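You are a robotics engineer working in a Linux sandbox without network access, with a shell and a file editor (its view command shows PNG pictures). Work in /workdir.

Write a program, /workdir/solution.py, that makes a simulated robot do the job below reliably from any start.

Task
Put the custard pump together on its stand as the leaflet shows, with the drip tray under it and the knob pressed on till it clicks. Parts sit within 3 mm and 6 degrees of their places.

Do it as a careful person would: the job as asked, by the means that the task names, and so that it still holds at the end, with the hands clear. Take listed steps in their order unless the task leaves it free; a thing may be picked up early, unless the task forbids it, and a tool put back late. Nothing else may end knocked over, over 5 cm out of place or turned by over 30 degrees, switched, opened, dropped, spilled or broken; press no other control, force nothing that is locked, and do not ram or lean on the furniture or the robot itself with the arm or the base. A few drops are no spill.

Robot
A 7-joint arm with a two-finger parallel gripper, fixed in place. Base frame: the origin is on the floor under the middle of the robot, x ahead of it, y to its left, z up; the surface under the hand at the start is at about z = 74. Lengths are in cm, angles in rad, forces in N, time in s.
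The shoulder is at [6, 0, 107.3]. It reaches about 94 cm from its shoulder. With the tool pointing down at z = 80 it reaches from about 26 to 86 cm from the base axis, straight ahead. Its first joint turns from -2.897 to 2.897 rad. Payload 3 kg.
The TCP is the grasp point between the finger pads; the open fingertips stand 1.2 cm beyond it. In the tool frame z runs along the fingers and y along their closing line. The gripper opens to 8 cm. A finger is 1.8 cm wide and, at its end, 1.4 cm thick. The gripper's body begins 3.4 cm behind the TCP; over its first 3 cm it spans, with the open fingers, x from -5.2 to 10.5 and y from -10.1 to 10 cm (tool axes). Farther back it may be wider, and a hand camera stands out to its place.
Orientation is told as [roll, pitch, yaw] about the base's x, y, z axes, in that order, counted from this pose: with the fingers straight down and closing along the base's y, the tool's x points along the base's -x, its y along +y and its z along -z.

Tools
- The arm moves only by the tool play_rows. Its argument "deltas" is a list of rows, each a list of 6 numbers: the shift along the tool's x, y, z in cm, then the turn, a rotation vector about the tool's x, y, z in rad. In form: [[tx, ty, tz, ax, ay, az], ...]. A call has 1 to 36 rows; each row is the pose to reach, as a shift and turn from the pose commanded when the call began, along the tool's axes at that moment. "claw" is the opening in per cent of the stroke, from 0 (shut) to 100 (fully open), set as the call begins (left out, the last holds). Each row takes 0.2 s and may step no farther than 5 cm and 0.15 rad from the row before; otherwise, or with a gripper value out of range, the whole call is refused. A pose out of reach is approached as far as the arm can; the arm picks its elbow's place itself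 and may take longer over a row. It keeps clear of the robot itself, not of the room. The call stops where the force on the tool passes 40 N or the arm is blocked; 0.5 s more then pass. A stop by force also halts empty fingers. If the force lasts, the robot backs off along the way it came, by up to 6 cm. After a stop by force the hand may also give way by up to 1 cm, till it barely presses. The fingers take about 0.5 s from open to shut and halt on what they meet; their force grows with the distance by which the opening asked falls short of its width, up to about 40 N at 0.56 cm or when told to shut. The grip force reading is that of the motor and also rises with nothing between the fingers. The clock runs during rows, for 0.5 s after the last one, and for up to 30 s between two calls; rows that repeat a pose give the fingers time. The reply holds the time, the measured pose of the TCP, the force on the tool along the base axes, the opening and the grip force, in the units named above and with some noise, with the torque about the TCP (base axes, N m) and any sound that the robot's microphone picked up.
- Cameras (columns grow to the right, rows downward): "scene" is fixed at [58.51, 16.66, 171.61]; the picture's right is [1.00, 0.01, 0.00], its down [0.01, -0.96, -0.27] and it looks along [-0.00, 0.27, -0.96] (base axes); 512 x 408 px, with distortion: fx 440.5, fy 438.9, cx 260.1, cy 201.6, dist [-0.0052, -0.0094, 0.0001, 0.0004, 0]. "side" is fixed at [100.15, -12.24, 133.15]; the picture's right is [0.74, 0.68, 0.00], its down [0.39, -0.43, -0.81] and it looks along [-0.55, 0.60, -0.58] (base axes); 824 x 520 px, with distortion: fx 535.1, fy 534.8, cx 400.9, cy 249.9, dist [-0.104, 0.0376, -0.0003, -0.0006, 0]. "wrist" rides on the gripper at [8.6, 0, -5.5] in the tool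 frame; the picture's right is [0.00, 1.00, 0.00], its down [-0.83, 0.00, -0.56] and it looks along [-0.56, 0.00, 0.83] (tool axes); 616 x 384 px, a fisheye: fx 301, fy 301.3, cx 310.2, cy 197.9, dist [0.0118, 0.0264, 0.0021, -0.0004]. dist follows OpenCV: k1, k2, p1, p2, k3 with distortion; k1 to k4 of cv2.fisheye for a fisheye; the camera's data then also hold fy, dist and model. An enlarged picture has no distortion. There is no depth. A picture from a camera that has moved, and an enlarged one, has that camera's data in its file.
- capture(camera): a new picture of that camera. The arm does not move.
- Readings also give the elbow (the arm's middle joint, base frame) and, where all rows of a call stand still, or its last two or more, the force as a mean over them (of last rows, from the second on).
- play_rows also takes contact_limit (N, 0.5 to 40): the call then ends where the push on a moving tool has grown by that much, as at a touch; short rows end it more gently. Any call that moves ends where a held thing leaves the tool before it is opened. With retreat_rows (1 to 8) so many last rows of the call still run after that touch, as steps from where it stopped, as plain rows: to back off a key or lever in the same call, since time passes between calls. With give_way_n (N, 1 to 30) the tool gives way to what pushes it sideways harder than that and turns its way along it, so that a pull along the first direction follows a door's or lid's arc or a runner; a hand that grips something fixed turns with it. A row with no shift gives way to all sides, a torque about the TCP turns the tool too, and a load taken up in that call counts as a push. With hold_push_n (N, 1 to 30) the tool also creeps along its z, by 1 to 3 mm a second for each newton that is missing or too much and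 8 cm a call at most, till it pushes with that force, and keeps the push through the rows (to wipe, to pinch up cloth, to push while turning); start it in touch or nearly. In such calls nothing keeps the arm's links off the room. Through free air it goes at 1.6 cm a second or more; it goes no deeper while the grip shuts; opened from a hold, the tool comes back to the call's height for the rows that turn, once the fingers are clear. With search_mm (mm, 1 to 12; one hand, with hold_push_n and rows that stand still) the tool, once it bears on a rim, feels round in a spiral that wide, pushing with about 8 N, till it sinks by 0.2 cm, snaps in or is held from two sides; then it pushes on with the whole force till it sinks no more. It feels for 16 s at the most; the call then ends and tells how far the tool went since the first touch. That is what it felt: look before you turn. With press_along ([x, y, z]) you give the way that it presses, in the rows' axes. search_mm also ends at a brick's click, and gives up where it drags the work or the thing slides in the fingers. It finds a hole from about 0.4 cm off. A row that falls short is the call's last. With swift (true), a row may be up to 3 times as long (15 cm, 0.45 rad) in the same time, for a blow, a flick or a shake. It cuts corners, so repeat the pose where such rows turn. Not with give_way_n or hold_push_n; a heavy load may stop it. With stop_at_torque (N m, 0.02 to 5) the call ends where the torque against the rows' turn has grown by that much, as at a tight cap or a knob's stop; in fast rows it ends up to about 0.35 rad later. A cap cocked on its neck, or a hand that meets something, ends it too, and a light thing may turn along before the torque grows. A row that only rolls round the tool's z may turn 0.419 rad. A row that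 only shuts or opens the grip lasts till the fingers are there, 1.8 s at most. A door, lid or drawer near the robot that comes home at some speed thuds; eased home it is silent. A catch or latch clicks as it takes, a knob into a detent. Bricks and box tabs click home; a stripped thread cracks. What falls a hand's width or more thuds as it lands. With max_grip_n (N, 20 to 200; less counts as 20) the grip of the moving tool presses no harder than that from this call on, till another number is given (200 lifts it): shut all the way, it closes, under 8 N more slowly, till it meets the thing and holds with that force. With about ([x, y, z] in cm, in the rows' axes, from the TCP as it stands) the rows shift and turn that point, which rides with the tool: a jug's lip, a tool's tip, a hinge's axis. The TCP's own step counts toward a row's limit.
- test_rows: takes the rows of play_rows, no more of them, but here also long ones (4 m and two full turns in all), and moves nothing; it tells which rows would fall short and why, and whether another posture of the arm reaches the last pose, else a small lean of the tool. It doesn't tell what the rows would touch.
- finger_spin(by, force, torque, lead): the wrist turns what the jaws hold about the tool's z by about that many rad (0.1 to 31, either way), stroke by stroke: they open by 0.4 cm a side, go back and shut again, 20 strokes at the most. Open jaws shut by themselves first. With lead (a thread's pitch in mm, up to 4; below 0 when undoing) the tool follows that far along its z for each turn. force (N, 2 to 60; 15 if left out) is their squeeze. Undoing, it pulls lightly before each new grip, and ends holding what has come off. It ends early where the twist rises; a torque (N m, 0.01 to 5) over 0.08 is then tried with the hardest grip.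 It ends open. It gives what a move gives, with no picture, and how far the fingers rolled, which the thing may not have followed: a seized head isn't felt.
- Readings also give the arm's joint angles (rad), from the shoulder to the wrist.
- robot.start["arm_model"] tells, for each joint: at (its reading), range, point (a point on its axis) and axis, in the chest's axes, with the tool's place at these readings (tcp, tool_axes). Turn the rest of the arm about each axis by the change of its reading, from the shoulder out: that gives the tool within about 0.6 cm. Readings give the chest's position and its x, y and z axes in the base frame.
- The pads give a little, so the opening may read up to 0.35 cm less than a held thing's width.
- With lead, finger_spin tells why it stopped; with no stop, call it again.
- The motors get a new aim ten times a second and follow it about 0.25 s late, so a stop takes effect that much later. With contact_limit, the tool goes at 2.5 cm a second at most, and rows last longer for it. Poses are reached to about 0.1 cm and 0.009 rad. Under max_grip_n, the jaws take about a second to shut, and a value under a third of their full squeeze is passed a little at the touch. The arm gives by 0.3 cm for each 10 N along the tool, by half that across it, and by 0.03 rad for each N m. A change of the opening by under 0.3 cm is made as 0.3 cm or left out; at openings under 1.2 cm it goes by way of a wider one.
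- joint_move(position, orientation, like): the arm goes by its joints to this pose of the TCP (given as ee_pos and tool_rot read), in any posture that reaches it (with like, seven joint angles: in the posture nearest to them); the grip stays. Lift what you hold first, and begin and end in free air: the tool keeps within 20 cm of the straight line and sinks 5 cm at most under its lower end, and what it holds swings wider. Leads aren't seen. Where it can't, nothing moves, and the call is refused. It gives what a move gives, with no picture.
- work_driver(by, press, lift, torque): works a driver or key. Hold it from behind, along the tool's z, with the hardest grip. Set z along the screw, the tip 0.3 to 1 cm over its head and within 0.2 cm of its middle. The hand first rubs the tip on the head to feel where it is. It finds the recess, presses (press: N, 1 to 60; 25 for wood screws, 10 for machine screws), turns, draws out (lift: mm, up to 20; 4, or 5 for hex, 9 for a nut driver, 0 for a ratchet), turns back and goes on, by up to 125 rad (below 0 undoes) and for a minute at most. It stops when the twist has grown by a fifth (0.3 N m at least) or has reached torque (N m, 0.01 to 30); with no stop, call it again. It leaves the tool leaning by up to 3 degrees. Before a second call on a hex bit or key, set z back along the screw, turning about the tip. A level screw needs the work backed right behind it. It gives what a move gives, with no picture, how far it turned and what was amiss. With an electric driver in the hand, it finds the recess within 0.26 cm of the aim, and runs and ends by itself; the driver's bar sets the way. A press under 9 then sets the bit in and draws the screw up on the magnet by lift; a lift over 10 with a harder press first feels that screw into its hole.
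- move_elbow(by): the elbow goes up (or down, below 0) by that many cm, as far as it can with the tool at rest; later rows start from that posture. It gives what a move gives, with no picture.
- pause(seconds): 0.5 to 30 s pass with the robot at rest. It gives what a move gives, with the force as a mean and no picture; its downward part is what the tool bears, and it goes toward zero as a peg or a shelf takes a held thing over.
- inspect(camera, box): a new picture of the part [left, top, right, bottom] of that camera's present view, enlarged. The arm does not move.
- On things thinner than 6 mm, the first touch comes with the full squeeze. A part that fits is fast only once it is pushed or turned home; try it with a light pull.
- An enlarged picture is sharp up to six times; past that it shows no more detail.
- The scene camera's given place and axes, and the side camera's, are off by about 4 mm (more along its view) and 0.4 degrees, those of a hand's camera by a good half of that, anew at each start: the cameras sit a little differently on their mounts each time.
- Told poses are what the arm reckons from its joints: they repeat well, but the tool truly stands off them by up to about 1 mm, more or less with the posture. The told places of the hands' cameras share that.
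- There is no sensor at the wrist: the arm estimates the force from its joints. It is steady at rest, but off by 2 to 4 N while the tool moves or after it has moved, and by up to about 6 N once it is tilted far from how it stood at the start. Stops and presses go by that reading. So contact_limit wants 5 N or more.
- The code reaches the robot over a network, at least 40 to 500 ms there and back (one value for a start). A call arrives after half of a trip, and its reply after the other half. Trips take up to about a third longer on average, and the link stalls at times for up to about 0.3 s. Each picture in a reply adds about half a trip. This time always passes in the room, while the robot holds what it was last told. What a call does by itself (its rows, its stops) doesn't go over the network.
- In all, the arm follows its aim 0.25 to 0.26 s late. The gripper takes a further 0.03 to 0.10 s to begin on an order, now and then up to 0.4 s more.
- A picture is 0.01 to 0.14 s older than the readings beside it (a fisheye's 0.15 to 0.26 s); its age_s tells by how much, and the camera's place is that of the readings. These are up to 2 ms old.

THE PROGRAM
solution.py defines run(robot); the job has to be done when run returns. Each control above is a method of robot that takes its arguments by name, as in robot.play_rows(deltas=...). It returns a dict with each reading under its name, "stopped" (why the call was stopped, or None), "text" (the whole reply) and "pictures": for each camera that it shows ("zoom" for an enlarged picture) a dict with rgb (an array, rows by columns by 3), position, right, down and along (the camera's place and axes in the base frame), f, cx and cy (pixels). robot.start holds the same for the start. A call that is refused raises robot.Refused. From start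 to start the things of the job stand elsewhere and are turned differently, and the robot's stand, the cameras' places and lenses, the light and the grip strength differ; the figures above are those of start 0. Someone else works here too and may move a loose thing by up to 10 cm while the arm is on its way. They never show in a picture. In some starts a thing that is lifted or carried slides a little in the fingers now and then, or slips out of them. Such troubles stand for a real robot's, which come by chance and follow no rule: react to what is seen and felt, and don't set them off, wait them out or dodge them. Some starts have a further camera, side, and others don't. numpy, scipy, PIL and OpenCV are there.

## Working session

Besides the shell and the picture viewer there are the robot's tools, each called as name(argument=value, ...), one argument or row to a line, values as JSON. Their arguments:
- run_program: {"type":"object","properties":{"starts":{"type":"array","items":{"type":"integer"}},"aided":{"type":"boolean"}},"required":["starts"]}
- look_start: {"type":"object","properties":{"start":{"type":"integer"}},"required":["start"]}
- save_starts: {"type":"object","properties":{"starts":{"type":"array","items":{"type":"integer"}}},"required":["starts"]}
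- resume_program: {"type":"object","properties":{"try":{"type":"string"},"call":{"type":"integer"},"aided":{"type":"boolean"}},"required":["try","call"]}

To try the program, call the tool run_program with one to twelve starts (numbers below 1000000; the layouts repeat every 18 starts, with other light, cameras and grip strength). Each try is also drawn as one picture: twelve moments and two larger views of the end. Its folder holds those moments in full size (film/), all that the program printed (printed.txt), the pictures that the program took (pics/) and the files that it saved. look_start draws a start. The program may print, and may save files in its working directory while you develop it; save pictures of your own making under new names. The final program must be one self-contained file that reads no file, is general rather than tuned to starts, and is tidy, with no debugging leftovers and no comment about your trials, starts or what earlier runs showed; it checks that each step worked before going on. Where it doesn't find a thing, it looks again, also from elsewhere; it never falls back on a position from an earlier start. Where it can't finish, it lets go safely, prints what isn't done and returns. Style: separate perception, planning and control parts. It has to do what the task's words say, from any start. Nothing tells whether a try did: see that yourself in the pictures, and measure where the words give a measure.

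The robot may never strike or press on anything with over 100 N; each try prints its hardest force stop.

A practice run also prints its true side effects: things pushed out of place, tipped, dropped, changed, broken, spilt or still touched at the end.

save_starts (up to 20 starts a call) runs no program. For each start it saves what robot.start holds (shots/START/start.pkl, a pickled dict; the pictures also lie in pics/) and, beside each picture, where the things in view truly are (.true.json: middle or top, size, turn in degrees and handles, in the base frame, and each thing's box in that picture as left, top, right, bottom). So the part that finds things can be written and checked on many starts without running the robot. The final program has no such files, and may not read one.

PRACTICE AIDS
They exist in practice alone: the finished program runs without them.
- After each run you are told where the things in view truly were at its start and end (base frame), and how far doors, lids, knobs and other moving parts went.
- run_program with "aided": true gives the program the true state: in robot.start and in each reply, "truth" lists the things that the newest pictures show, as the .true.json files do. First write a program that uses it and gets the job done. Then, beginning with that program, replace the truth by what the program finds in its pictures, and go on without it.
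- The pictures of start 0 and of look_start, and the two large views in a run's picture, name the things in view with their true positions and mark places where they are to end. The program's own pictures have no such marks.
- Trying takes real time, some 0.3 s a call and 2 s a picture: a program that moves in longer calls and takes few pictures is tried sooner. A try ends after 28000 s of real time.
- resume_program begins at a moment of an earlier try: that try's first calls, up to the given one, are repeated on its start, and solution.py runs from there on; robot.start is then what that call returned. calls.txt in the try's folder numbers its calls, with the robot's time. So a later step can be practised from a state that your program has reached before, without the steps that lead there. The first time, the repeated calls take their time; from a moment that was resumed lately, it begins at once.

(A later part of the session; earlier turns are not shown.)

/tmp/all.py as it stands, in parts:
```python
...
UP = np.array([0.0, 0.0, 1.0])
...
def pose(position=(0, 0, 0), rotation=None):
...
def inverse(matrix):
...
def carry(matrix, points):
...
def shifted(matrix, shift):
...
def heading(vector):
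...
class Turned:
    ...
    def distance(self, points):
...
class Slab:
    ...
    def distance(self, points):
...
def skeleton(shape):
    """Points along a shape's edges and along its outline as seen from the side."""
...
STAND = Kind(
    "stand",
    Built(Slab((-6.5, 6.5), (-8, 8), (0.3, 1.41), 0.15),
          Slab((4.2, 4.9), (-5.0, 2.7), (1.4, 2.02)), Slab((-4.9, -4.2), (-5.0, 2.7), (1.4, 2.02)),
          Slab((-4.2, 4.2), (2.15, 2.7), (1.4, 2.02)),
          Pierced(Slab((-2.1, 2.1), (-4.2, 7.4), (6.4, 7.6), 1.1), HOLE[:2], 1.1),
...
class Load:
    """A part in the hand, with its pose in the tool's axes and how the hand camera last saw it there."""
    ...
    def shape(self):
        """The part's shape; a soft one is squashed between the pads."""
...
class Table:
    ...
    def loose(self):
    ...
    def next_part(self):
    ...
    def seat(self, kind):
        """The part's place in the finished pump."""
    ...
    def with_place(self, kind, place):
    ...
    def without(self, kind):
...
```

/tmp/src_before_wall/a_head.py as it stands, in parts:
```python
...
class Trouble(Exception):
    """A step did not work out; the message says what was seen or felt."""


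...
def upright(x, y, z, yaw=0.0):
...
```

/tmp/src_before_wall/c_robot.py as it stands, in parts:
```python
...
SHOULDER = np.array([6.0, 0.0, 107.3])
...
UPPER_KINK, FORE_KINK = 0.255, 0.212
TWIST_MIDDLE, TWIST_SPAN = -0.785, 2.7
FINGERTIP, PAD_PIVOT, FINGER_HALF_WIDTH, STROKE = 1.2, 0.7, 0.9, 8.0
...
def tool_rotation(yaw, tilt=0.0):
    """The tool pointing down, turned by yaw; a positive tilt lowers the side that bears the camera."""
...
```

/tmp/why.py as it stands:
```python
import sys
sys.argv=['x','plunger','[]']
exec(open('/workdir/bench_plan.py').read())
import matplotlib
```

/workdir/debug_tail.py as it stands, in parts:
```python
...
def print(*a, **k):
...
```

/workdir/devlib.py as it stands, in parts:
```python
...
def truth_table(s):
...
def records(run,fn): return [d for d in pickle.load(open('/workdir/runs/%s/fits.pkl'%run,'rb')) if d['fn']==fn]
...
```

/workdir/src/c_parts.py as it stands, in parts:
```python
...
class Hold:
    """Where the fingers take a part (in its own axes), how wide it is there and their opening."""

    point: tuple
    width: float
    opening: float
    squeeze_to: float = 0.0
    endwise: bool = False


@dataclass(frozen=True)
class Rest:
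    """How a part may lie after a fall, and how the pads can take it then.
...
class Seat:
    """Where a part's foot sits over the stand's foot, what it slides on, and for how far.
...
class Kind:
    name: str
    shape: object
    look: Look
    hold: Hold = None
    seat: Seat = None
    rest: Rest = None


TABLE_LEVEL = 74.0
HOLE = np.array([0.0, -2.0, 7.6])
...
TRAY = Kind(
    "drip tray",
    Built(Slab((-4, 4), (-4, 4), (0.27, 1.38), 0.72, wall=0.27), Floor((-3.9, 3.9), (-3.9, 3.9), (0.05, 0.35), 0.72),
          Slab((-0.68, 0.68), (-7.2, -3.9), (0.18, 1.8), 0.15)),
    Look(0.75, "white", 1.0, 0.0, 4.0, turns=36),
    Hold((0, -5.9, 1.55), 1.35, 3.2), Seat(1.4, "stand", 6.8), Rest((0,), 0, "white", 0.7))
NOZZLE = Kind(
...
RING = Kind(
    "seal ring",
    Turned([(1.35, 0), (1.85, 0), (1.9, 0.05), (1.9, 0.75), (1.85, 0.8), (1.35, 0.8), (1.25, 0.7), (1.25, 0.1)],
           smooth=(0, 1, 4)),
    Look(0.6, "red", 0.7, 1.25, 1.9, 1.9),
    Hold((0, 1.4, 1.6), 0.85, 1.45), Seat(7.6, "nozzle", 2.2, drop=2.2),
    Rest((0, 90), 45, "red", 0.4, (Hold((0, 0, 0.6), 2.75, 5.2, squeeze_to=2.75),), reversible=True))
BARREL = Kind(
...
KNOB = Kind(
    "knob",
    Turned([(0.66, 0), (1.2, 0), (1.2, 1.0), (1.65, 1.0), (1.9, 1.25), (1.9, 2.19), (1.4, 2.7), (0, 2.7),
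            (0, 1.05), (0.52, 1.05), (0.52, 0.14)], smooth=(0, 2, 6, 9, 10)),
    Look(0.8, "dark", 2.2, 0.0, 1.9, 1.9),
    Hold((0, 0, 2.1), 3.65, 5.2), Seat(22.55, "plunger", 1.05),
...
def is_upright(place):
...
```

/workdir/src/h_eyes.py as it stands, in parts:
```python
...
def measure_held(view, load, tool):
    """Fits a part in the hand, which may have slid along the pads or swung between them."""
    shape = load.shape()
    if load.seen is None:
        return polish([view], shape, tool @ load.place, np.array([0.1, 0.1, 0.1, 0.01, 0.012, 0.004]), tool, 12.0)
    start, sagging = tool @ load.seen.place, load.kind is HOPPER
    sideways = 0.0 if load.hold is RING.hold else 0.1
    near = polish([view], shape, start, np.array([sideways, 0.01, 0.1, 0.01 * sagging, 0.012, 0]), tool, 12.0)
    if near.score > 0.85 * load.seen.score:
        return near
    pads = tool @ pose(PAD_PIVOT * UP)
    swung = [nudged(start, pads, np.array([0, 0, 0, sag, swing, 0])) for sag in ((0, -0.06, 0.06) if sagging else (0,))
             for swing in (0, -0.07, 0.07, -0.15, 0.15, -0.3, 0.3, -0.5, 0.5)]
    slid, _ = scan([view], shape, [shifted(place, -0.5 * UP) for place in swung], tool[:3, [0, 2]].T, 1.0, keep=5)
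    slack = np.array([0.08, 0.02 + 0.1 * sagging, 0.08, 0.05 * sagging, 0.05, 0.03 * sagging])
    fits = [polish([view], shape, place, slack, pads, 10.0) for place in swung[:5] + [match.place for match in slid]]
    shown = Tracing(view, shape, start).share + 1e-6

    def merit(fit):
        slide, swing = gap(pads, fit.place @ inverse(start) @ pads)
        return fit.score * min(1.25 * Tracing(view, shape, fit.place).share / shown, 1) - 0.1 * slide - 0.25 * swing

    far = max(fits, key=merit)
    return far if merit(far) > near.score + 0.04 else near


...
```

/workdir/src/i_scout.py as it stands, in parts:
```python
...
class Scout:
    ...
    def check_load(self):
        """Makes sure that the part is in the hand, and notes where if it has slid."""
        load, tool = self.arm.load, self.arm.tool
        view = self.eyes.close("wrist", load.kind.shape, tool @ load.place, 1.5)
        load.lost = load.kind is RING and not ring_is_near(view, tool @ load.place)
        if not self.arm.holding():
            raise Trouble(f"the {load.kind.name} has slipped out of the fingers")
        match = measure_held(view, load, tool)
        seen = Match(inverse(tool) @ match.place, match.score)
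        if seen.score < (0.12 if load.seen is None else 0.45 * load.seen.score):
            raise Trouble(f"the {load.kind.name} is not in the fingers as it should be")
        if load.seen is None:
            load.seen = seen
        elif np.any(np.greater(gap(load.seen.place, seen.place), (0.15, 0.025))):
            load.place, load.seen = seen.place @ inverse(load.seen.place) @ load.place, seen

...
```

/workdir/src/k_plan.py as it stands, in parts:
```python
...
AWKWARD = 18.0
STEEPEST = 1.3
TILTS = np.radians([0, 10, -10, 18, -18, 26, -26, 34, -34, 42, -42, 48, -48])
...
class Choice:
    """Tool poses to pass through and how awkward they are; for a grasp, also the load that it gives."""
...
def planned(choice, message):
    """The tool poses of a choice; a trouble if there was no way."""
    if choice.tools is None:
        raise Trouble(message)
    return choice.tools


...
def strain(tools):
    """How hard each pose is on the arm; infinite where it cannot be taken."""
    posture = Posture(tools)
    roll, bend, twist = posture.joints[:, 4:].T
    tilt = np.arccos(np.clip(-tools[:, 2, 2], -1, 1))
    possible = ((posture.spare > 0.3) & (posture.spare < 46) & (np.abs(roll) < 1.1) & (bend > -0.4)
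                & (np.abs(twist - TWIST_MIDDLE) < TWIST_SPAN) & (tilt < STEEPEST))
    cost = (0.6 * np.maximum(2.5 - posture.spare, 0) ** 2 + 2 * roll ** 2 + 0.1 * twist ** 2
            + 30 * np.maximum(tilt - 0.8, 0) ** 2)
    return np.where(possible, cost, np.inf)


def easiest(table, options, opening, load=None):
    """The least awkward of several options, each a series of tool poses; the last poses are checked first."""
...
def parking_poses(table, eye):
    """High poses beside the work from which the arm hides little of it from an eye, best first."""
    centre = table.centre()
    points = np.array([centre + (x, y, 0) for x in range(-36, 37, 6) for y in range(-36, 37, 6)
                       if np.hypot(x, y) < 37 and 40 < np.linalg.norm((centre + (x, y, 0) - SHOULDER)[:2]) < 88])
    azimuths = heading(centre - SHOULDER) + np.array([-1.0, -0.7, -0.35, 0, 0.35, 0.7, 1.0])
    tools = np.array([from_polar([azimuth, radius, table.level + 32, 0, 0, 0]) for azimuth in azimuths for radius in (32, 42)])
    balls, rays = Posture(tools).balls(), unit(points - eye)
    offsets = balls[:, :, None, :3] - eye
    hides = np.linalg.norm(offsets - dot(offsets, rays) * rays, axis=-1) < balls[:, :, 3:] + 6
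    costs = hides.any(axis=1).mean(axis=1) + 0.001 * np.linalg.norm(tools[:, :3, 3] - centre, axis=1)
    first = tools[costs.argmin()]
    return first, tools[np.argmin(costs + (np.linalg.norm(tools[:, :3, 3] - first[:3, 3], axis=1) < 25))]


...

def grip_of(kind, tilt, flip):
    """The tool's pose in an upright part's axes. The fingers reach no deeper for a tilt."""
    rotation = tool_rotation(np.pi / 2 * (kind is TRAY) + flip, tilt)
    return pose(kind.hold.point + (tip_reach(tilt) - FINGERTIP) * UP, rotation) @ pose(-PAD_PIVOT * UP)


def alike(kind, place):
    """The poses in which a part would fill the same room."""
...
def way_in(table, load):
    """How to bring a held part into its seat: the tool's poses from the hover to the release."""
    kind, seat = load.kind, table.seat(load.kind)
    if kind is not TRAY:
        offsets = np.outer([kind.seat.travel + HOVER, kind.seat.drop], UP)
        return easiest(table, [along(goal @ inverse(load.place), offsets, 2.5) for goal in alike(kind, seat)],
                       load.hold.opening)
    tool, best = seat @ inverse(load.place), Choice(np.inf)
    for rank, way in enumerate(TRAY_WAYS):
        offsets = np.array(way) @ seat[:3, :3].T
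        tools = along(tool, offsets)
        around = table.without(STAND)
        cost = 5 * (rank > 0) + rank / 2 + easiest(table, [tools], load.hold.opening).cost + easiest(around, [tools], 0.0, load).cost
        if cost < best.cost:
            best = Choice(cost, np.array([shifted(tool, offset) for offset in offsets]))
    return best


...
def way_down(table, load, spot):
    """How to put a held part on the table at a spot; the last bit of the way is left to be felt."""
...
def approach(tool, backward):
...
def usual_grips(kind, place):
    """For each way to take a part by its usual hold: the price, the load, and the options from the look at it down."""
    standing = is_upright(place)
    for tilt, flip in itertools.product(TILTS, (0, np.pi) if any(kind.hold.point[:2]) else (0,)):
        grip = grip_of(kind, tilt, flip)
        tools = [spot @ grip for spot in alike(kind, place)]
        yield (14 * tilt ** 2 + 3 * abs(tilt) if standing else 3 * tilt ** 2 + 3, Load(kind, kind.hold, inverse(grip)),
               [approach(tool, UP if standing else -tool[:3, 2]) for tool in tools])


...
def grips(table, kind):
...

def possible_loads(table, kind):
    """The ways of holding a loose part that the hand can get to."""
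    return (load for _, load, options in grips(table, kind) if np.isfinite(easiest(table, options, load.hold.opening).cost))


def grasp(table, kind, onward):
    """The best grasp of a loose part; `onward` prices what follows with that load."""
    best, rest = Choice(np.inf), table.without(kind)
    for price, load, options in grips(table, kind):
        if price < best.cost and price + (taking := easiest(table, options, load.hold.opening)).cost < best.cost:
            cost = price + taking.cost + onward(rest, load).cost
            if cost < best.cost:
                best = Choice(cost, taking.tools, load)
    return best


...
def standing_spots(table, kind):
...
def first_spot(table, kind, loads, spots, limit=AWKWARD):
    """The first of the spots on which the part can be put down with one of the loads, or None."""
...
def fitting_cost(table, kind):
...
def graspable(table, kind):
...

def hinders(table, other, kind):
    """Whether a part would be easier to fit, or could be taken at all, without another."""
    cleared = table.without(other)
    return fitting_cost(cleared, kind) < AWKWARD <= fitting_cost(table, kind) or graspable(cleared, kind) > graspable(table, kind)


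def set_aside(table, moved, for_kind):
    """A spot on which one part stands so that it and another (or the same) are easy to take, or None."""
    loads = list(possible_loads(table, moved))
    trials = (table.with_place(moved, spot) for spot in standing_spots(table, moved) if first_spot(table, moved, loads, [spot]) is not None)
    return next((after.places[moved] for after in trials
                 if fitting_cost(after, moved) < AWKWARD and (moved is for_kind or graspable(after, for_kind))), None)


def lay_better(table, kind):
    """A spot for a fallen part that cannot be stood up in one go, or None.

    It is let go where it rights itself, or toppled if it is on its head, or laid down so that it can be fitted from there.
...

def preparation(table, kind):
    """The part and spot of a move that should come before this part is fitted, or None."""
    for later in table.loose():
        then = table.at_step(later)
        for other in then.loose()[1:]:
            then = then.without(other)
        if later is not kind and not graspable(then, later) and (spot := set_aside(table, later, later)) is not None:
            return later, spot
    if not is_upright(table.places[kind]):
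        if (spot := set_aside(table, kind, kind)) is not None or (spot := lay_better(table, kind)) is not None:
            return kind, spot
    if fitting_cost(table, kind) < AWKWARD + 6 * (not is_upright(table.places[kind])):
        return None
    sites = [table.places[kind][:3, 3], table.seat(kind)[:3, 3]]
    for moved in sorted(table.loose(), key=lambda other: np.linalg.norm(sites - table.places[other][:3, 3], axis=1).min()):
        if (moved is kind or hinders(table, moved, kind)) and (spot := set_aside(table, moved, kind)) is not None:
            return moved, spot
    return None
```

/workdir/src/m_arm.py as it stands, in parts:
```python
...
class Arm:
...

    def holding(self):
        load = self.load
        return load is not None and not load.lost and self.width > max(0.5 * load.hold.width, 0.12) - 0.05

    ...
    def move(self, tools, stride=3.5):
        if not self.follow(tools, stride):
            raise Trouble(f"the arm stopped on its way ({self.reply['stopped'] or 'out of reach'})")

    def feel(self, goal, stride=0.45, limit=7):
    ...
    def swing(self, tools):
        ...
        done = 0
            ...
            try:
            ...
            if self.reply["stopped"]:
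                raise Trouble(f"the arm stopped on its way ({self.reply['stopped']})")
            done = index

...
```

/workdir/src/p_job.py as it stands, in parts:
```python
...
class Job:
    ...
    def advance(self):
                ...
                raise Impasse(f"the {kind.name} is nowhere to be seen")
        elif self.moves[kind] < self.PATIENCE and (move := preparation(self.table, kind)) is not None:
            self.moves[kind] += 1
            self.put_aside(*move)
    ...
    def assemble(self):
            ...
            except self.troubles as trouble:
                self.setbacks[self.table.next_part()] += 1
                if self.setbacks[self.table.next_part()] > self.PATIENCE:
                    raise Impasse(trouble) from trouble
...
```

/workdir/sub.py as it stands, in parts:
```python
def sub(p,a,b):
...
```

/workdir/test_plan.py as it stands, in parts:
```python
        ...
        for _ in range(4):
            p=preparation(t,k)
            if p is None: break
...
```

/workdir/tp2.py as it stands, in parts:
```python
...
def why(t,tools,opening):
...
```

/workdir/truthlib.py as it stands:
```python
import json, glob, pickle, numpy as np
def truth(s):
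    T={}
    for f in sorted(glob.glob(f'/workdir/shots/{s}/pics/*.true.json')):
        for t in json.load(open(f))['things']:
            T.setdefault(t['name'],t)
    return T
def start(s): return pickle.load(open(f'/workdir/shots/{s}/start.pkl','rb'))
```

View /tmp/m.png

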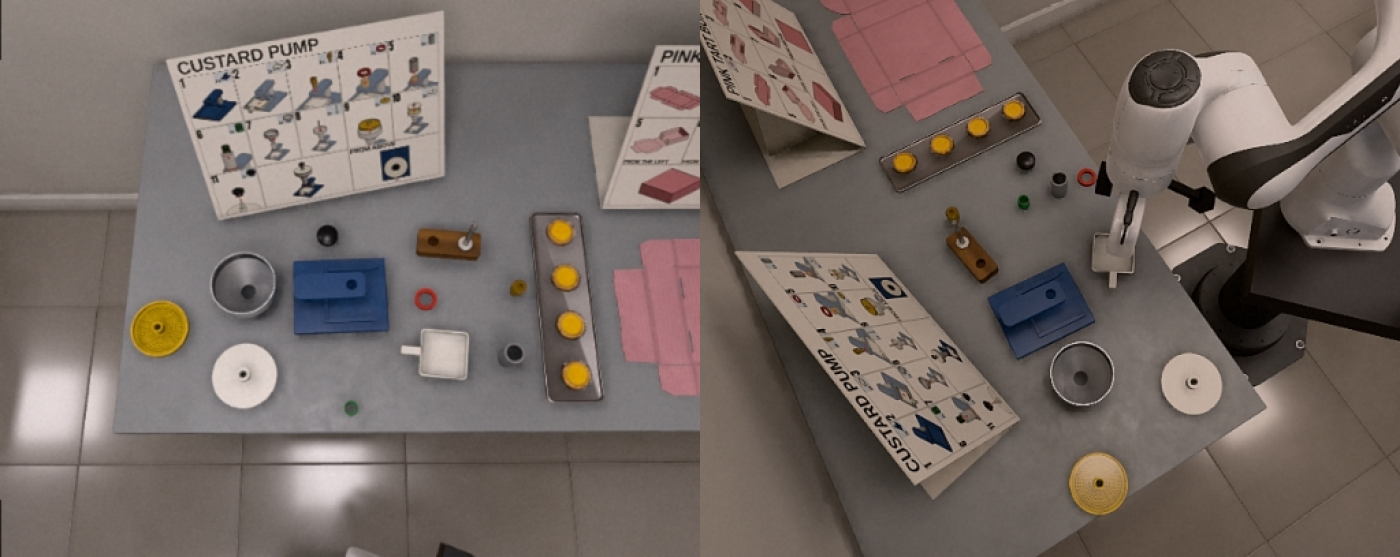

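```bash
cd /workdir && python3 - <<'E'
from truthlib import start
for j in start(0)['arm_model']['joints']: print(j['at'], j['range'])
E
cat bench_plan.py why.py | head -70; for s in 22 27; do echo "=== $s"; awk '/^FIT seal ring/{f=1} f' runs/026_start$s/log.txt | grep -av "find wide\|find zoom\|inspect\|capture\|strays\|joint\[\|   placed \|shares\|resting\|held " | grep -av "^  #.*play_.*q3=[-0-9.]* $" | grep -a "fallen\|Looking\|prepar\|reach" | head -14 | cut -c1-200; done
```

```text
exec(open('/workdir/devlib.py').read())
kind=[k for k in STEPS if k.name.split()[-1]==sys.argv[1]][0]; seeds=eval(sys.argv[2]); V=len(sys.argv)>3
def fallen_table(seed):
    rng=np.random.default_rng(seed); t=truth_table(seed%18).at_step(kind); origin=t.places[kind][:3,3]*[1,1,0]+74*UP
    solids=Built(*t.solids([kind])); leans=[a for a in kind.rest.leans if a and not (a==180 and kind is HOPPER)]
    toward=unit((t.seat(kind)[:3,3]-origin)*[1,1,0])
    def free(p): return solids.distance(carry(p,skeleton(kind.shape))).min()>0.02 and cv2.pointPolygonTest(t.ground,p[:2,3].tolist(),True)>-3 and t.may_hold(p[:3,3])
    while True:
        a=leans[0] if rng.random()<.55 else rng.choice(leans); yaw=rng.uniform(0,6.28)
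        p=resting(kind,origin+toward*rng.uniform(0,6)+np.r_[rng.normal(0,3.5,2),0],np.radians(a),yaw)
        if free(p): break
    if a==90 and rng.random()<.5:
        d=turn(yaw*UP)[:,1]*rng.choice([-1,1])*.1
        for _ in range(rng.integers(20,120)):
            if not free(shifted(p,d)): break
            p=shifted(p,d)
    t.places[kind]=p; return t
ok=0
for seed in seeds:
    t=fallen_table(seed); t0=time.time(); story=['%d@%s'%(round(np.degrees(lean(t.places[kind]))),t.places[kind][:2,3].round())]
    for _ in range(5):
        p=preparation(t,kind)
        if p is None: break
        a=round(np.degrees(lean(p[1]))); story.append(('' if p[0] is kind else p[0].name.split()[-1]+':')+'%d'%a); spot=p[1]
        if 0<a<=p[0].rest.rights: spot=upright(*middle_of(p[0].shape,spot)[:2],74)
        elif a>=95: spot=resting(p[0],np.r_[carry(spot,p[0].rest.anchor*UP)[:2],74],np.pi/2,heading(spot[:,2]))
        t.places[p[0]]=spot
    c=fitting_cost(t,kind); ok+=np.isfinite(c)
    print(kind.name,seed,' > '.join(story),'fit %.0f'%c,'' if np.isfinite(c) else 'FAIL graspable=%s'%graspable(t,kind),'%.0fs'%(time.time()-t0),flush=True)
print(kind.name,'ok',ok,'of',len(seeds))
import sys
name,seeds_=sys.argv[1],eval(sys.argv[2])
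sys.argv=['x',name,'[]']
exec(open('/workdir/bench_plan.py').read())
ims=[]
for seed in seeds_:
    t=fallen_table(seed); c=t.places[kind][:3,3]
    im=np.full((400,400,3),255,np.uint8)
    for sh,pl in t.solids():
        p=carry(pl,skeleton(sh)); 
        for q in p:
            col=(0,0,255) if sh is kind.shape else (int(min(255,(q[2]-74)*14)),120,0)
            cv2.circle(im,(int(200+(q[0]-c[0])*8),int(200-(q[1]-c[1])*8)),1,col,-1)
    d=unit((SHOULDER-c)*[1,1,0]); cv2.arrowedLine(im,(40,40),(int(40+30*d[0]),int(40-30*d[1])),(0,0,0),2)
    cv2.putText(im,'%d r=%.0f'%(seed,np.linalg.norm((c-SHOULDER)[:2])),(100,20),0,.6,(0,0,0),1); ims.append(im)
    names=['table']+[k.name for k in t.places]+['other']*len(t.others)
    best=[]
    for price,load,options in grips(t,kind):
        for o in options:
            s=strain(o).max()
            if not np.isfinite(s): continue
            g=robot_gaps(t,o,load.hold.opening).min(axis=1)
            best.append((g.min(),names[g.argmin()],load.hold.point,round(np.degrees(np.arccos(-o[-1][2,2])))))
    best.sort(key=lambda b:-b[0]); print(seed,len(best),[(round(b[0],2),)+b[1:] for b in best[:3]])
while len(ims)%3: ims.append(ims[0]*0)
cv2.imwrite('/tmp/m.jpg',np.vstack([np.hstack(ims[i:i+3]) for i in range(0,len(ims),3)]))
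=== 22
Looking again: the seal ring is not home.
   fallen seal ring 0.34 lead [29.1 50.5 81.6] err [ 0.04 -0.01  0.05] tilt 54.6/53 cpu 14
   preparation ('seal ring', array([13. , 56.2, 74. ]), 0) cpu 2.0
Looking again: the seal ring is not as it was.
  #165 play_[10]  t334 [-11.18, 27.61, 106.06] F[0.5, 1.1, 0.3] w5.25/0 q3=-0.64 out of reach, approached as far as the arm can: row 9 (row 9: the arm would meet the robot's body; short by 1.1 cm and 
Looking again: the arm stopped on its way (out of reach).
  #166 play_[4]  t335 [-11.46, 27.18, 106.05] F[0.4, 1.3, 0.7] w5.25/0 q3=-0.64 out of reach, approached as far as the arm can: row 3 (row 3: the arm would meet the robot's body; short by 0.5 cm and 0
Looking again: the arm stopped on its way (out of reach).
  #167 play_[4]  t336 [-11.46, 27.07, 106.03] F[0.3, 1.0, 0.3] w5.25/0 q3=-0.64 out of reach, approached as far as the arm can: row 3 (row 3: the arm would meet the robot's body; short by 0.4 cm and 0
Looking again: the arm stopped on its way (out of reach).
  #168 play_[4]  t338 [-11.47, 27.07, 106.03] F[0.4, 0.9, 0.5] w5.25/0 q3=-0.64 out of reach, approached as far as the arm can: row 2 (row 2: the arm would meet the robot's body; short by 0.3 cm and 0
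Looking again: the arm stopped on its way (out of reach).
  #169 play_[4]  t339 [-11.47, 27.07, 106.03] F[0.4, 0.9, 0.4] w5.25/0 q3=-0.64 out of reach, approached as far as the arm can: row 2 (row 2: the arm would meet the robot's body; short by 0.3 cm and 0
Looking again: the arm stopped on its way (out of reach).
=== 27
Looking again: the seal ring is not home.
   fallen seal ring 0.37 lead [58.9 44.5 81.6] err [ 0.04 -0.11 -0.06] tilt 49.8/51 cpu 14
   preparation ('seal ring', array([58.4, 25.2, 74. ]), 0) cpu 1.9
Looking again: the seal ring is not as it was.
   fallen seal ring -0.01 lead [59.4 44.  81.8] err [ 1.21 -0.7   5.43] tilt 16.7/158 cpu 13
   fallen seal ring 0.00 lead [58.9 44.5 83.8] err [-2.09  2.37  8.74] tilt 74.9/158 cpu 11
   fallen seal ring 0.44 lead [59.6 42.1 76.8] err [-0.03 -0.12 -0.03] tilt 22.5/158 cpu 14
   preparation None cpu 12.1
Looking again: the seal ring cannot be reached.
   fallen seal ring 0.07 lead [58.9 44.5 81.6] err [-2.07  0.47  6.3 ] tilt 83.1/158 cpu 15
   fallen seal ring -0.00 lead [58.9 44.5 83.8] err [-2.06  3.01  8.8 ] tilt 69.8/158 cpu 13
   fallen seal ring 0.44 lead [59.5 41.9 75.9] err [-0.01 -0.13 -0.01] tilt 22.5/158 cpu 15
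   preparation None cpu 12.5
Looking again: the seal ring cannot be reached.Traceback (most recent call last):
  File "<stdin>", line 2, in <module>
KeyError: 'joints'
```

```bash
cd /workdir && python3 - <<'E'
from truthlib import start
m=start(0)['arm_model']; 
for k,v in m.items(): print(k, [(j['at'], j['range']) for j in v] if isinstance(v,list) and isinstance(v[0],dict) else str(v)[:300])
E
grep -a -B7 -m1 "meet the robot" runs/026_start22/log.txt | cut -c1-220; grep -a "#[1-4] " runs/026_start22/log.txt | cut -c1-150;  grep -a -B8 -A3 -m1 "not as it was" runs/026_start22/log.txt | cut -c1-200; python3 mont.py /tmp/m.png 2 600 runs/026_start22/film/11* runs/026_start27/film/11*
```

```text
at [0.53337, -0.31835, 0.02793, 2.47278, 0.01047, 0.98751, 0.55414]
range [[-2.86234, 2.86234], [-1.72788, 1.72788], [-2.86234, 2.86234], [0.10472, 3.03687], [-2.86234, 2.86234], [-0.57596, 3.12414], [-3.64774, 2.07694]]
point [[6.0, 0.0, 0.0], [6.0, 0.0, 0.0], [-2.52, -5.03, 30.01], [4.11, -0.85, 32.59], [35.18, 18.48, 18.31], [35.18, 18.48, 18.31], [42.65, 23.11, 7.6]]
axis [[0.0, 0.0, 1.0], [-0.5085, 0.8611, 0.0], [-0.2695, -0.1591, 0.9498], [-0.5312, 0.8472, -0.0088], [0.7095, 0.4391, -0.5512], [-0.5263, 0.8503, 0.0], [-0.0005, -0.0003, -1.0]]
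slides [False, False, False, False, False, False, False]
tcp [42.65, 23.11, -2.4]
tool_axes [[-1.0, -0.0001, 0.0005], [-0.0001, 1.0, -0.0003], [-0.0005, -0.0003, -1.0]]
   resting seal ring 0.08 moved [ 0.14 -0.13 -0.  ] err [-4.12  0.46  6.74] tilt 54.6/29
Looking again: the seal ring is not as it was.
FREE_HAND  (after #162)
SURVEY seal ring (after #162)
  #163 play_[8]  t326 [32.9, 48.72, 106.1] F[-1.2, 0.3, 0.0] w5.25/0 q3=0.07 
  #164 joint[0]  t329 [3.75, 43.57, 106.05] F[0.2, 1.3, -0.4] w5.25/0 q3=0.04 
  REFUSED joint_move it found no way there; nothing moved
  #165 play_[10]  t334 [-11.18, 27.61, 106.06] F[0.5, 1.1, 0.3] w5.25/0 q3=-0.64 out of reach, approached as far as the arm can: row 9 (row 9: the arm would meet the robot's body; short by 1.1 cm and 0.017 rad)
  #1 capture scene
  #2 inspect scene
  #3 capture scene
  #4 joint[0]  t6 [-0.55, 37.59, 106.02] F[0.8, 1.7, 0.9] w8.00/0 q3=0.05 
   preparation ('seal ring', array([13. , 56.2, 74. ]), 0) cpu 2.0
PUT_ASIDE seal ring (after #158)
PICK seal ring (after #158)
  #159 play_[1] {'claw': 65.0} t318 [29.08, 50.52, 89.83] F[0.8, -0.4, 0.1] w5.25/0 q3=-0.01 
  #160 joint[0]  t320 [30.95, 49.74, 90.73] F[0.0, 0.7, 1.0] w5.25/0 q3=0.06 
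  #161 joint[0]  t323 [33.05, 48.8, 90.7] F[0.1, -1.5, 1.4] w5.25/0 q3=0.06 
  #162 inspect wrist
   resting seal ring 0.08 moved [ 0.14 -0.13 -0.  ] err [-4.12  0.46  6.74] tilt 54.6/29
Looking again: the seal ring is not as it was.
FREE_HAND  (after #162)
SURVEY seal ring (after #162)
  #163 play_[8]  t326 [32.9, 48.72, 106.1] F[-1.2, 0.3, 0.0] w5.25/0 q3=0.07 
```

View /tmp/m.png

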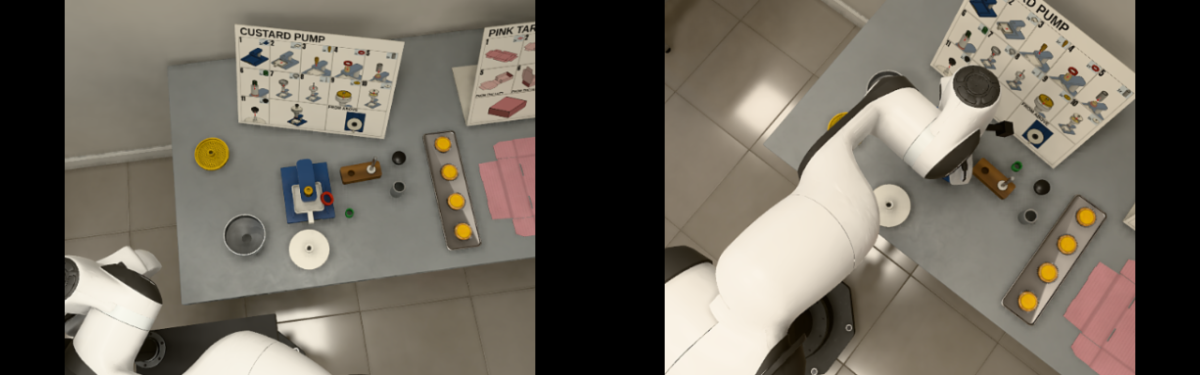

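```bash
cd /workdir && python3 - <<'E'
from sub import sub
sub('k_plan.py','''    tilt = np.arccos(np.clip(-tools[:, 2, 2], -1, 1))
    possible = ((posture.spare > 0.3) & (posture.spare < 46) & (np.abs(roll) < 1.1) & (bend > -0.4)
                & (np.abs(twist - TWIST_MIDDLE) < TWIST_SPAN) & (tilt < STEEPEST))
    cost = (0.6 * np.maximum(2.5 - posture.spare, 0) ** 2 + 2 * roll ** 2 + 0.1 * twist ** 2
            + 30 * np.maximum(tilt - 0.8, 0) ** 2)
    return np.where(possible, cost, np.inf)
''','''    tilt = np.arccos(np.clip(-tools[:, 2, 2], -1, 1))
    excess = np.array([(2.5 - posture.spare) / 2.2, (posture.spare - 43) / 4, (np.abs(roll) - 0.95) / 0.3,
                       (-0.3 - bend) / 0.2, (np.abs(twist - TWIST_MIDDLE) - TWIST_SPAN) / 0.2 + 1,
                       (tilt - 0.8) / (STEEPEST - 0.8)]).clip(0)
    cost = 2 * roll ** 2 + 0.1 * twist ** 2 + 7 * np.sum(excess ** 2, axis=0)
    return np.where(excess.max(axis=0) < 1, cost, np.inf)
''')
sub('c_robot.py','TWIST_MIDDLE, TWIST_SPAN = -0.785, 2.7','TWIST_MIDDLE, TWIST_SPAN = -0.785, 2.78')
sub('k_plan.py','''    azimuths = heading(centre - SHOULDER) + np.array([-1.0, -0.7, -0.35, 0, 0.35, 0.7, 1.0])
''','''    azimuths = np.clip(heading(centre - SHOULDER) + np.array([-1.0, -0.7, -0.35, 0, 0.35, 0.7, 1.0]), -1.7, 1.7)
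''')
# holds
sub('c_parts.py','''    """Where the fingers take a part (in its own axes), how wide it is there and their opening."""
''','''    """Where the fingers take a part (in its own axes), how wide it is there and their opening.

    A soft part is squeezed only so far. The fingers close along the part's y, unless the hold is `crosswise`.
    """
''')
sub('c_parts.py','''    endwise: bool = False

''','''    crosswise: bool = False

    def tight(self):
        """The same hold with the fingers opened no more than they must."""
        return replace(self, opening=min(self.opening, self.width + (self.opening - self.width) / 2 + 0.45 * bool(self.squeeze_to)))

''')
sub('c_parts.py','''    rest: Rest = None

''','''    rest: Rest = None
    other_holds: tuple = ()

''')
sub('c_parts.py','''    Hold((0, -5.9, 1.55), 1.35, 3.2), Seat(1.4, "stand", 6.8), Rest((0,), 0, "white", 0.7))''',
'''    Hold((0, -5.9, 1.55), 1.35, 3.2, crosswise=True), Seat(1.4, "stand", 6.8), Rest((0,), 0, "white", 0.7),
    (Hold((0, 3.87, 1.7), 0.25, 2.0), *(Hold((side, 0, 1.7), 0.25, 2.0, crosswise=True) for side in (-3.87, 3.87))))''')
sub('c_parts.py','''    Rest((0, 90), 45, "red", 0.4, (Hold((0, 0, 0.6), 2.75, 5.2, squeeze_to=2.75),), reversible=True))''',
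'''    Rest((0, 90), 45, "red", 0.4, (Hold((0, 0, 0.6), 2.75, 5.2, squeeze_to=2.75),), reversible=True),
    (Hold((0, 0, 1.33), 2.75, 5.2, squeeze_to=2.75),))''')
import re
for f in ('c_parts.py','k_plan.py'):
    s=open('src/'+f).read().replace('endwise','crosswise'); open('src/'+f,'w').write(s)
sub('k_plan.py','''def grip_of(kind, tilt, flip):
    """The tool's pose in an upright part's axes. The fingers reach no deeper for a tilt."""
    rotation = tool_rotation(np.pi / 2 * (kind is TRAY) + flip, tilt)
    return pose(kind.hold.point + ''','''def grip_of(hold, tilt, flip):
    """The tool's pose in an upright part's axes. The fingers reach no deeper for a tilt."""
    rotation = tool_rotation(np.pi / 2 * hold.crosswise + flip, tilt)
    return pose(hold.point + ''')
sub('k_plan.py','''    """For each way to take a part by its usual hold: the price, the load, and the options from the look at it down."""
    standing = is_upright(place)
    for tilt, flip in itertools.product(TILTS, (0, np.pi) if any(kind.hold.point[:2]) else (0,)):
        grip = grip_of(kind, tilt, flip)
        tools = [spot @ grip for spot in alike(kind, place)]
        yield (14 * tilt ** 2 + 3 * abs(tilt) if standing else 3 * tilt ** 2 + 3, Load(kind, kind.hold, inverse(grip)),
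               [approach(tool, UP if standing else -tool[:3, 2]) for tool in tools])
''','''    """For each way to take a part from its top: the price, the load, and the options from the look at it down."""
    standing = is_upright(place)
    for hold, tilt in itertools.product((kind.hold, *kind.other_holds), TILTS):
        price = (14 * tilt ** 2 + 3 * abs(tilt) if standing else 3 * tilt ** 2 + 3) + 4 * (hold is not kind.hold)
        for flip in (0, np.pi) if any(hold.point[:2]) else (0,):
            grip = grip_of(hold, tilt, flip)
            tools = [spot @ grip for spot in alike(kind, place)]
            yield price, Load(kind, hold, inverse(grip)), [approach(tool, UP if standing else -tool[:3, 2]) for tool in tools]
''')
E
python3 mont.py /tmp/m.png 3 450 runs/026_start29/fit_0[56]*_held_tray*
```

```text
(no output)
```

View /tmp/m.png

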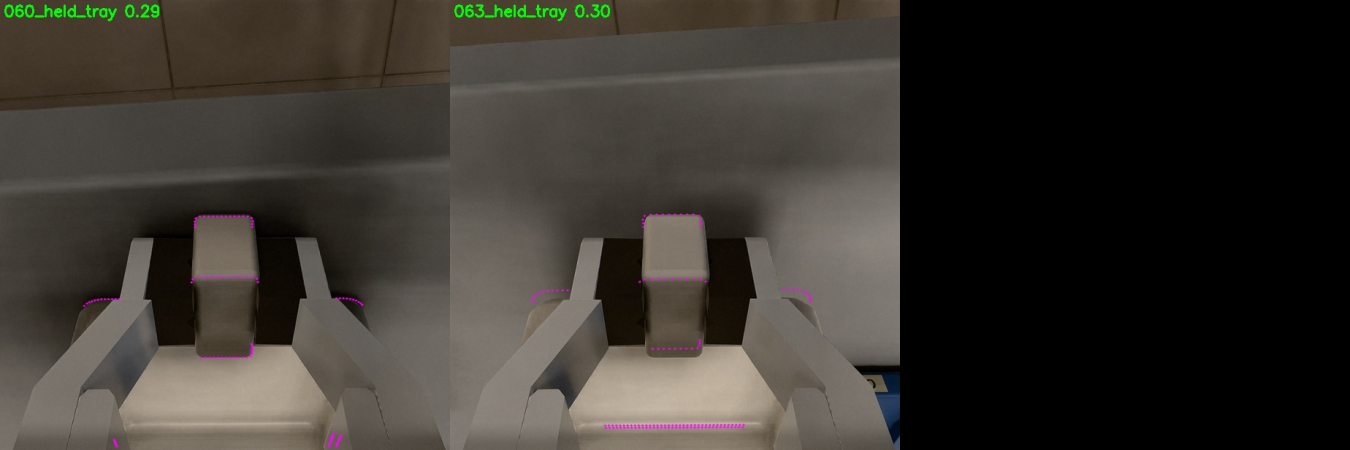

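```bash
cd /workdir && python3 - <<'E'
from sub import sub
sub('c_parts.py','''        return replace(self, opening=min(self.opening, self.width + (self.opening - self.width) / 2 + 0.45 * bool(self.squeeze_to)))
''','''        return replace(self, opening=self.opening - (0.3 if self.squeeze_to else 0.55) * (self.opening - self.width))
''')
sub('h_eyes.py','''0.0 if load.hold is RING.hold else 0.1''','''0.0 if load.kind is RING and not load.hold.squeeze_to else 0.1''')
sub('k_plan.py','''def possible_loads(table, kind):
    """The ways of holding a loose part that the hand can get to."""
    return (load for _, load, options in grips(table, kind) if np.isfinite(easiest(table, options, load.hold.opening).cost))


def grasp(table, kind, onward):
    """The best grasp of a loose part; `onward` prices what follows with that load."""
    best, rest = Choice(np.inf), table.without(kind)
    for price, load, options in grips(table, kind):
        if price < best.cost and price + (taking := easiest(table, options, load.hold.opening)).cost < best.cost:
            cost = price + taking.cost + onward(rest, load).cost
            if cost < best.cost:
                best = Choice(cost, taking.tools, load)
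    return best
''','''def way_to_grip(table, load, options):
    """The easiest of the options; where room is short, with the fingers opened less."""
    for price, hold in ((0, load.hold), (2, load.hold.tight())):
        if (choice := easiest(table, options, hold.opening)).tools is not None:
            return Choice(price + choice.cost, choice.tools, replace(load, hold=hold))
    return Choice(np.inf)


def possible_loads(table, kind):
    """The ways of holding a loose part that the hand can get to."""
    return filter(None, (way_to_grip(table, load, options).load for _, load, options in grips(table, kind)))


def grasp(table, kind, onward):
    """The best grasp of a loose part; `onward` prices what follows with that load."""
    best, rest = Choice(np.inf), table.without(kind)
    for price, load, options in grips(table, kind):
        if price < best.cost and price + (taking := way_to_grip(table, load, options)).cost < best.cost:
            cost = price + taking.cost + onward(rest, taking.load).cost
            if cost < best.cost:
                best = replace(taking, cost=cost)
    return best
''')
sub('k_plan.py','''    kind, seat = load.kind, table.seat(load.kind)
    if kind is not TRAY:
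''','''    kind, seat = load.kind, table.seat(load.kind)
    if load.hold.squeeze_to or (kind is TRAY and load.hold.point != TRAY.hold.point):
        return Choice(np.inf)
    if kind is not TRAY:
''')
sub('k_plan.py','''    loads = list(possible_loads(table, moved))
    trials = (table.with_place(moved, spot) for spot in standing_spots(table, moved) if first_spot(table, moved, loads, [spot]) is not None)
    return next((after.places[moved] for after in trials
                 if fitting_cost(after, moved) < AWKWARD and (moved is for_kind or graspable(after, for_kind))), None)
''','''    loads = list(possible_loads(table, moved))

    def serves(spot):
        afters = (table.with_place(moved, spot @ upright(miss, miss, 0, 0.1 * miss)) for miss in (0.35, -0.35))
        return first_spot(table, moved, loads, [spot]) is not None and all(
            fitting_cost(after, moved) < limit and (moved is for_kind or graspable(after, for_kind)) for after in afters)

    return next(filter(serves, standing_spots(table, moved)), None)
''')
sub('k_plan.py','def set_aside(table, moved, for_kind):','def set_aside(table, moved, for_kind, limit=AWKWARD):')
sub('k_plan.py','''def preparation(table, kind):
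    """The part and spot of a move that should come before this part is fitted, or None."""
''','''def preparation(table, kind, limit):
    """The part and spot of a move that should come first if fitting this part is more awkward than a limit, or None."""
''')
sub('k_plan.py','''        if (spot := set_aside(table, kind, kind)) is not None or (spot := lay_better(table, kind)) is not None:
            return kind, spot
    if fitting_cost(table, kind) < AWKWARD + 6 * (not is_upright(table.places[kind])):
        return None
    sites = [table.places[kind][:3, 3], table.seat(kind)[:3, 3]]
    for moved in sorted(table.loose(), key=lambda other: np.linalg.norm(sites - table.places[other][:3, 3], axis=1).min()):
        if (moved is kind or hinders(table, moved, kind)) and (spot := set_aside(table, moved, kind)) is not None:
            return moved, spot
    return None
''','''        if (spot := set_aside(table, kind, kind, limit)) is not None or (spot := lay_better(table, kind)) is not None:
            return kind, spot
    cost = fitting_cost(table, kind)
    if cost < limit + 6 * (not is_upright(table.places[kind])):
        return None
    sites = [table.places[kind][:3, 3], table.seat(kind)[:3, 3]]
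    parts = sorted(table.loose(), key=lambda other: np.linalg.norm(sites - table.places[other][:3, 3], axis=1).min())
    for bearable in (limit, min(cost - 4, 2 * limit)):
        for moved in parts:
            if bearable >= limit and (moved is kind or hinders(table, moved, kind, bearable)):
                if (spot := set_aside(table, moved, kind, bearable)) is not None:
                    return moved, spot
    return None
''')
sub('k_plan.py','''def hinders(table, other, kind):''','''def hinders(table, other, kind, limit):''')
sub('k_plan.py','''    return fitting_cost(cleared, kind) < AWKWARD <= fitting_cost(table, kind) or graspable(cleared, kind) > graspable(table, kind)''','''    return fitting_cost(cleared, kind) < limit or graspable(cleared, kind) > graspable(table, kind)''')
sub('p_job.py','''        elif self.moves[kind] < self.PATIENCE and (move := preparation(self.table, kind)) is not None:
''','''        elif self.moves[kind] < self.PATIENCE and (move := preparation(self.table, kind, AWKWARD + 2 * self.moves[kind])):
''')
# weights of troubles
sub('a_head.py','''    """A step did not work out; the message says what was seen or felt."""
''','''    """A step did not work out; the message says what was seen or felt, the weight how much patience it uses up."""

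    def __init__(self, message, weight=1):
        super().__init__(message)
        self.weight = weight
''')
sub('k_plan.py','''        raise Trouble(message)
    return choice.tools''','''        raise Trouble(message, weight=2)
    return choice.tools''')
sub('m_arm.py','''            raise Trouble(f"the arm stopped on its way ({self.reply['stopped'] or 'out of reach'})")
''','''            raise self._halt()
''')
sub('m_arm.py','''                raise Trouble(f"the arm stopped on its way ({self.reply['stopped']})")
''','''                raise self._halt()
''')
sub('m_arm.py','''    def holding(self):''','''    def _halt(self):
        reason = self.reply["stopped"] or "out of reach"
        return Trouble(f"the arm stopped on its way ({reason})", weight=6 if "force" in reason else 2)

    def holding(self):''')
sub('p_job.py','''                self.setbacks[self.table.next_part()] += 1
''','''                self.setbacks[self.table.next_part()] += getattr(trouble, "weight", 2)
''')
E
sed -i 's/p=preparation(t,k)/p=preparation(t,k,AWKWARD+2*_)/' test_plan.py; sed -i 's/p=preparation(t,kind)/p=preparation(t,kind,AWKWARD+2*_)/' bench_plan.py
(python3 test_plan.py 0 1 2 3 4 5 6 7 8 > /tmp/a.txt &  python3 test_plan.py 9 10 11 12 13 14 15 16 17 > /tmp/b.txt; wait); cat /tmp/a.txt /tmp/b.txt | sed 's/tamp[0-9]* //g; s/\/[0-9]* / /g'
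```

```text
0 [drip tray -> [-5.  4.]] tray 10/13/86[-0.  -7.2  3. ] nozz 0/3 ring 0/8 barr 0/1 spri 0/4 hopp 0/1 plun 0/1 siev 0/4 lid 0/4 knob -10/3 18s
1 tray 10/8/81[ 0.  -7.6  0. ] nozz 0/4 ring 0/8 barr 18/4 spri 0/4 hopp 0/1 plun 0/1 siev 0/4 lid 0/4 knob 0/2 12s
2 [drip tray -> [0. 0.]] tray 10/10/81[ 0.  -7.6  0. ] nozz 0/3 ring 0/8 barr 0/1 spri 0/4 hopp 0/1 plun 0/1 siev 0/4 lid 0/4 knob 0/2 17s
3 tray 10/8/81[-0.  -7.6  0. ] nozz 0/3 ring 0/8 barr 0/1 [plunger -> [-19. -12.]] [spring -> [-15.  -8.]] spri 0/4 hopp 0/1 plun 0/1 siev 0/4 lid 0/4 knob 0/3 13s
4 tray 10/18/86[ 0.  -7.2  3. ] nozz -10/5 ring 0/8 barr 0/1 spri 0/4 hopp 0/1 plun 0/1 siev 0/4 lid 0/4 knob 0/2 11s
5 tray 10/9/81[ 0.  -7.6  0. ] nozz 0/3 ring 0/8 barr 0/1 spri 0/4 hopp 0/1 plun 10/2 siev 0/4 lid 0/4 knob -10/3 10s
6 tray 10/12/81[-0.  -7.6  0. ] nozz 0/3 ring 0/8 barr 0/1 spri 0/4 hopp 0/1 plun 0/1 siev 0/4 lid 0/4 knob -18/6 13s
7 [knob -> [-18. -17.]] tray -10/12/86[-0.  -7.6  0. ] nozz 0/3 ring 0/8 barr 0/1 spri 0/4 hopp 0/1 plun 18/4 siev 0/4 lid 0/4 knob 0/2 16s
8 tray 10/14/87[ 7.  -0.7  1.2] nozz 0/3 ring 0/8 barr 0/1 spri 0/4 hopp 0/1 plun 0/1 siev 0/4 lid 0/4 knob 10/6 12s
9 [drip tray -> [2. 5.]] tray 10/10/81[-0.  -7.6  0. ] nozz 0/3 ring 0/8 barr 0/1 spri 10/7 hopp 0/1 plun 0/1 siev 0/4 lid 0/4 knob 18/5 14s
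10 tray -10/15/82[ 7.  -0.7  1.2] nozz 0/4 ring 0/8 barr 18/4 spri 0/4 hopp 0/1 plun 0/1 siev 0/4 lid 0/4 knob 0/2 11s
11 [drip tray -> [ 1. -2.]] tray 10/13/81[ 0.  -7.6  0. ] nozz -10/6 ring 0/8 barr 0/1 spri 0/4 hopp 0/1 plun 0/1 siev 0/4 lid 0/4 knob 0/2 16s
12 [drip tray -> [2. 2.]] tray 10/17/82[ 7.  -0.7  1.2] nozz 0/3 ring 0/8 barr 0/2 spri 0/4 hopp 0/1 plun 0/1 siev 0/4 lid 0/4 knob 0/2 13s
13 tray 10/8/81[ 0.  -7.6  0. ] nozz 18/9 ring 10/9 barr 0/1 spri 0/4 hopp 0/1 plun 0/1 siev 0/4 lid 0/4 knob 0/2 9s
14 tray 10/8/81[ 0.  -7.6  0. ] nozz 0/3 ring 0/8 barr 0/1 spri 0/4 hopp 0/1 plun 0/1 siev 0/4 lid 0/4 knob 0/2 11s
15 tray 10/15/86[ 0.  -7.2  3. ] nozz 10/4 ring 0/8 barr 0/1 spri 0/4 hopp 0/1 plun 0/1 siev 0/4 lid 0/4 knob 0/2 10s
16 tray -10/8/81[ 0.  -7.6  0. ] nozz 0/3 ring 0/8 barr 0/1 spri 0/4 hopp 0/1 plun 0/1 siev 0/4 lid 0/4 knob -34/11 9s
17 [drip tray -> [ 2. -0.]] tray 10/13/86[-0.  -7.2  3. ] nozz 10/4 ring 0/8 barr 18/9 spri 0/4 hopp 0/1 plun 10/2 siev 0/4 lid 0/4 knob 0/3 16s
```

```bash
cd /workdir && python3 - <<'E'
from sub import sub
sub('c_parts.py','''    A soft part is squeezed only so far. The fingers close along the part's y, unless the hold is `crosswise`.
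''','''    A soft part is squeezed only so far. The fingers close along the part's y, unless the hold is `crosswise`.
    In a `snug` hold one finger fills the part's hole: the tool cannot be tilted, and the part cannot slide sideways.
''')
sub('c_parts.py','''    crosswise: bool = False

''','''    crosswise: bool = False
    snug: bool = False

''')
sub('c_parts.py','Hold((0, 1.4, 1.6), 0.85, 1.45)','Hold((0, 1.4, 1.6), 0.85, 1.45, snug=True)')
sub('h_eyes.py','''0.0 if load.kind is RING and not load.hold.squeeze_to else 0.1''','''0.0 if load.hold.snug else 0.1''')
sub('k_plan.py','''    for hold, tilt in itertools.product((kind.hold, *kind.other_holds), TILTS):
''','''    for hold, tilt in ((hold, tilt) for hold in (kind.hold, *kind.other_holds) for tilt in ([0] if hold.snug else TILTS)):
''')
sub('i_scout.py','''load.lost = load.kind is RING and not ring_is_near''','''load.lost = load.hold.squeeze_to > 0 and not ring_is_near''')
E
python3 test_plan.py 13 | sed 's/tamp[0-9]* //g'; grep -n "grip_of\|preparation(\|hinders(" src/*.py debug_tail.py | cut -c1-150
cat > tp3.py <<'E'
exec(open('/workdir/tp_tray.py').read().split("if __name__")[0])
def story(t):
    for n in range(4):
        p=preparation(t,TRAY,AWKWARD+2*n)
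        if p is None: break
        g=grasp(t,p[0],lambda rest,load: way_down(rest,load,p[1])); print('  move',p[0].name,p[1][:2,3].round(),g.load.hold,round(g.cost)); t.places[p[0]]=p[1]
    print('  fit',fitting_cost(t,TRAY))
t=truth_table(11); r=records('026_start29','resting'); t.places[TRAY]=[d for d in r if d['kind']=='drip tray'][2]['out']; story(t)
t=truth_table(7); t.places[TRAY]=records('026_start25','fallen')[1]['out']; t.places[KNOB]=upright(45.2,42.4,74); story(t)
t.places[TRAY]=shifted(records('026_start25','fallen')[1]['out'],[-0.4,0.6,0]); story(t)
E
python3 tp3.py
```

```text
13 tray 10/8/81[ 0.  -7.6  0. ] nozz 18/9/90 ring 0/9/89 barr 0/1/92 spri 0/4/94 hopp 0/1/98 plun 0/1/107 siev 0/4/104 lid 0/4/103 knob 0/2/103 8s
src/k_plan.py:185:def grip_of(hold, tilt, flip):
src/k_plan.py:284:            grip = grip_of(hold, tilt, flip)
src/k_plan.py:400:def hinders(table, other, kind, limit):
src/k_plan.py:443:def preparation(table, kind, limit):
src/k_plan.py:461:            if bearable >= limit and (moved is kind or hinders(table, moved, kind, bearable)):
src/p_job.py:188:        elif self.moves[kind] < self.PATIENCE and (move := preparation(self.table, kind, AWKWARD + 2 * self.moves[kind])):
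  fit 12.465213551250702
  move drip tray [55. 27.] Hold(point=(0, -5.9, 1.55), width=1.35, opening=2.1825, squeeze_to=0.0, crosswise=True, snug=False) 12
  fit 11.90167434135545
  fit inf
```

```bash
cd /workdir && cat > tp4.py <<'E'
exec(open('/workdir/tp2.py').read().split("t=truth_table(11)")[0])
t=truth_table(7); t.places[KNOB]=upright(45.2,42.4,74)
t.places[TRAY]=shifted(records('026_start25','fallen')[1]['out'],[-0.4,0.6,0])
print('gap to stand',STAND.shape.distance(carry(inverse(t.places[STAND])@t.places[TRAY],skeleton(TRAY.shape))).min())
for price,load,options in grips(t,TRAY):
    if price==4: print('  ',load.hold.point,why(t,options[0],load.hold.opening))
print(len(list(possible_loads(t,TRAY))))
E
python3 tp4.py
```

```text
gap to stand 1.7791944129915902
   (0, 3.87, 1.7) spare 16.4 roll 0.00 bend 0.54 twist 2.51 table 0.4 drip tray -0.5 barrel -0.6
   (0, 3.87, 1.7) spare 16.4 roll 0.00 bend 0.54 twist 0.63 table 0.4 drip tray -0.5 barrel -0.6
   (-3.87, 0, 1.7) spare 13.1 roll 0.00 bend 0.62 twist 2.26 table 0.4 stand 0.7 drip tray -0.5 seal ring 0.8
   (-3.87, 0, 1.7) spare 13.1 roll 0.00 bend 0.62 twist 0.88 table 0.4 drip tray -0.5 seal ring 0.8
   (3.87, 0, 1.7) spare 20.7 roll 0.00 bend 0.45 twist 2.25 table 0.4 drip tray -0.5
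   (3.87, 0, 1.7) spare 20.7 roll 0.00 bend 0.45 twist 0.89 table 0.4 drip tray -0.5
0
```

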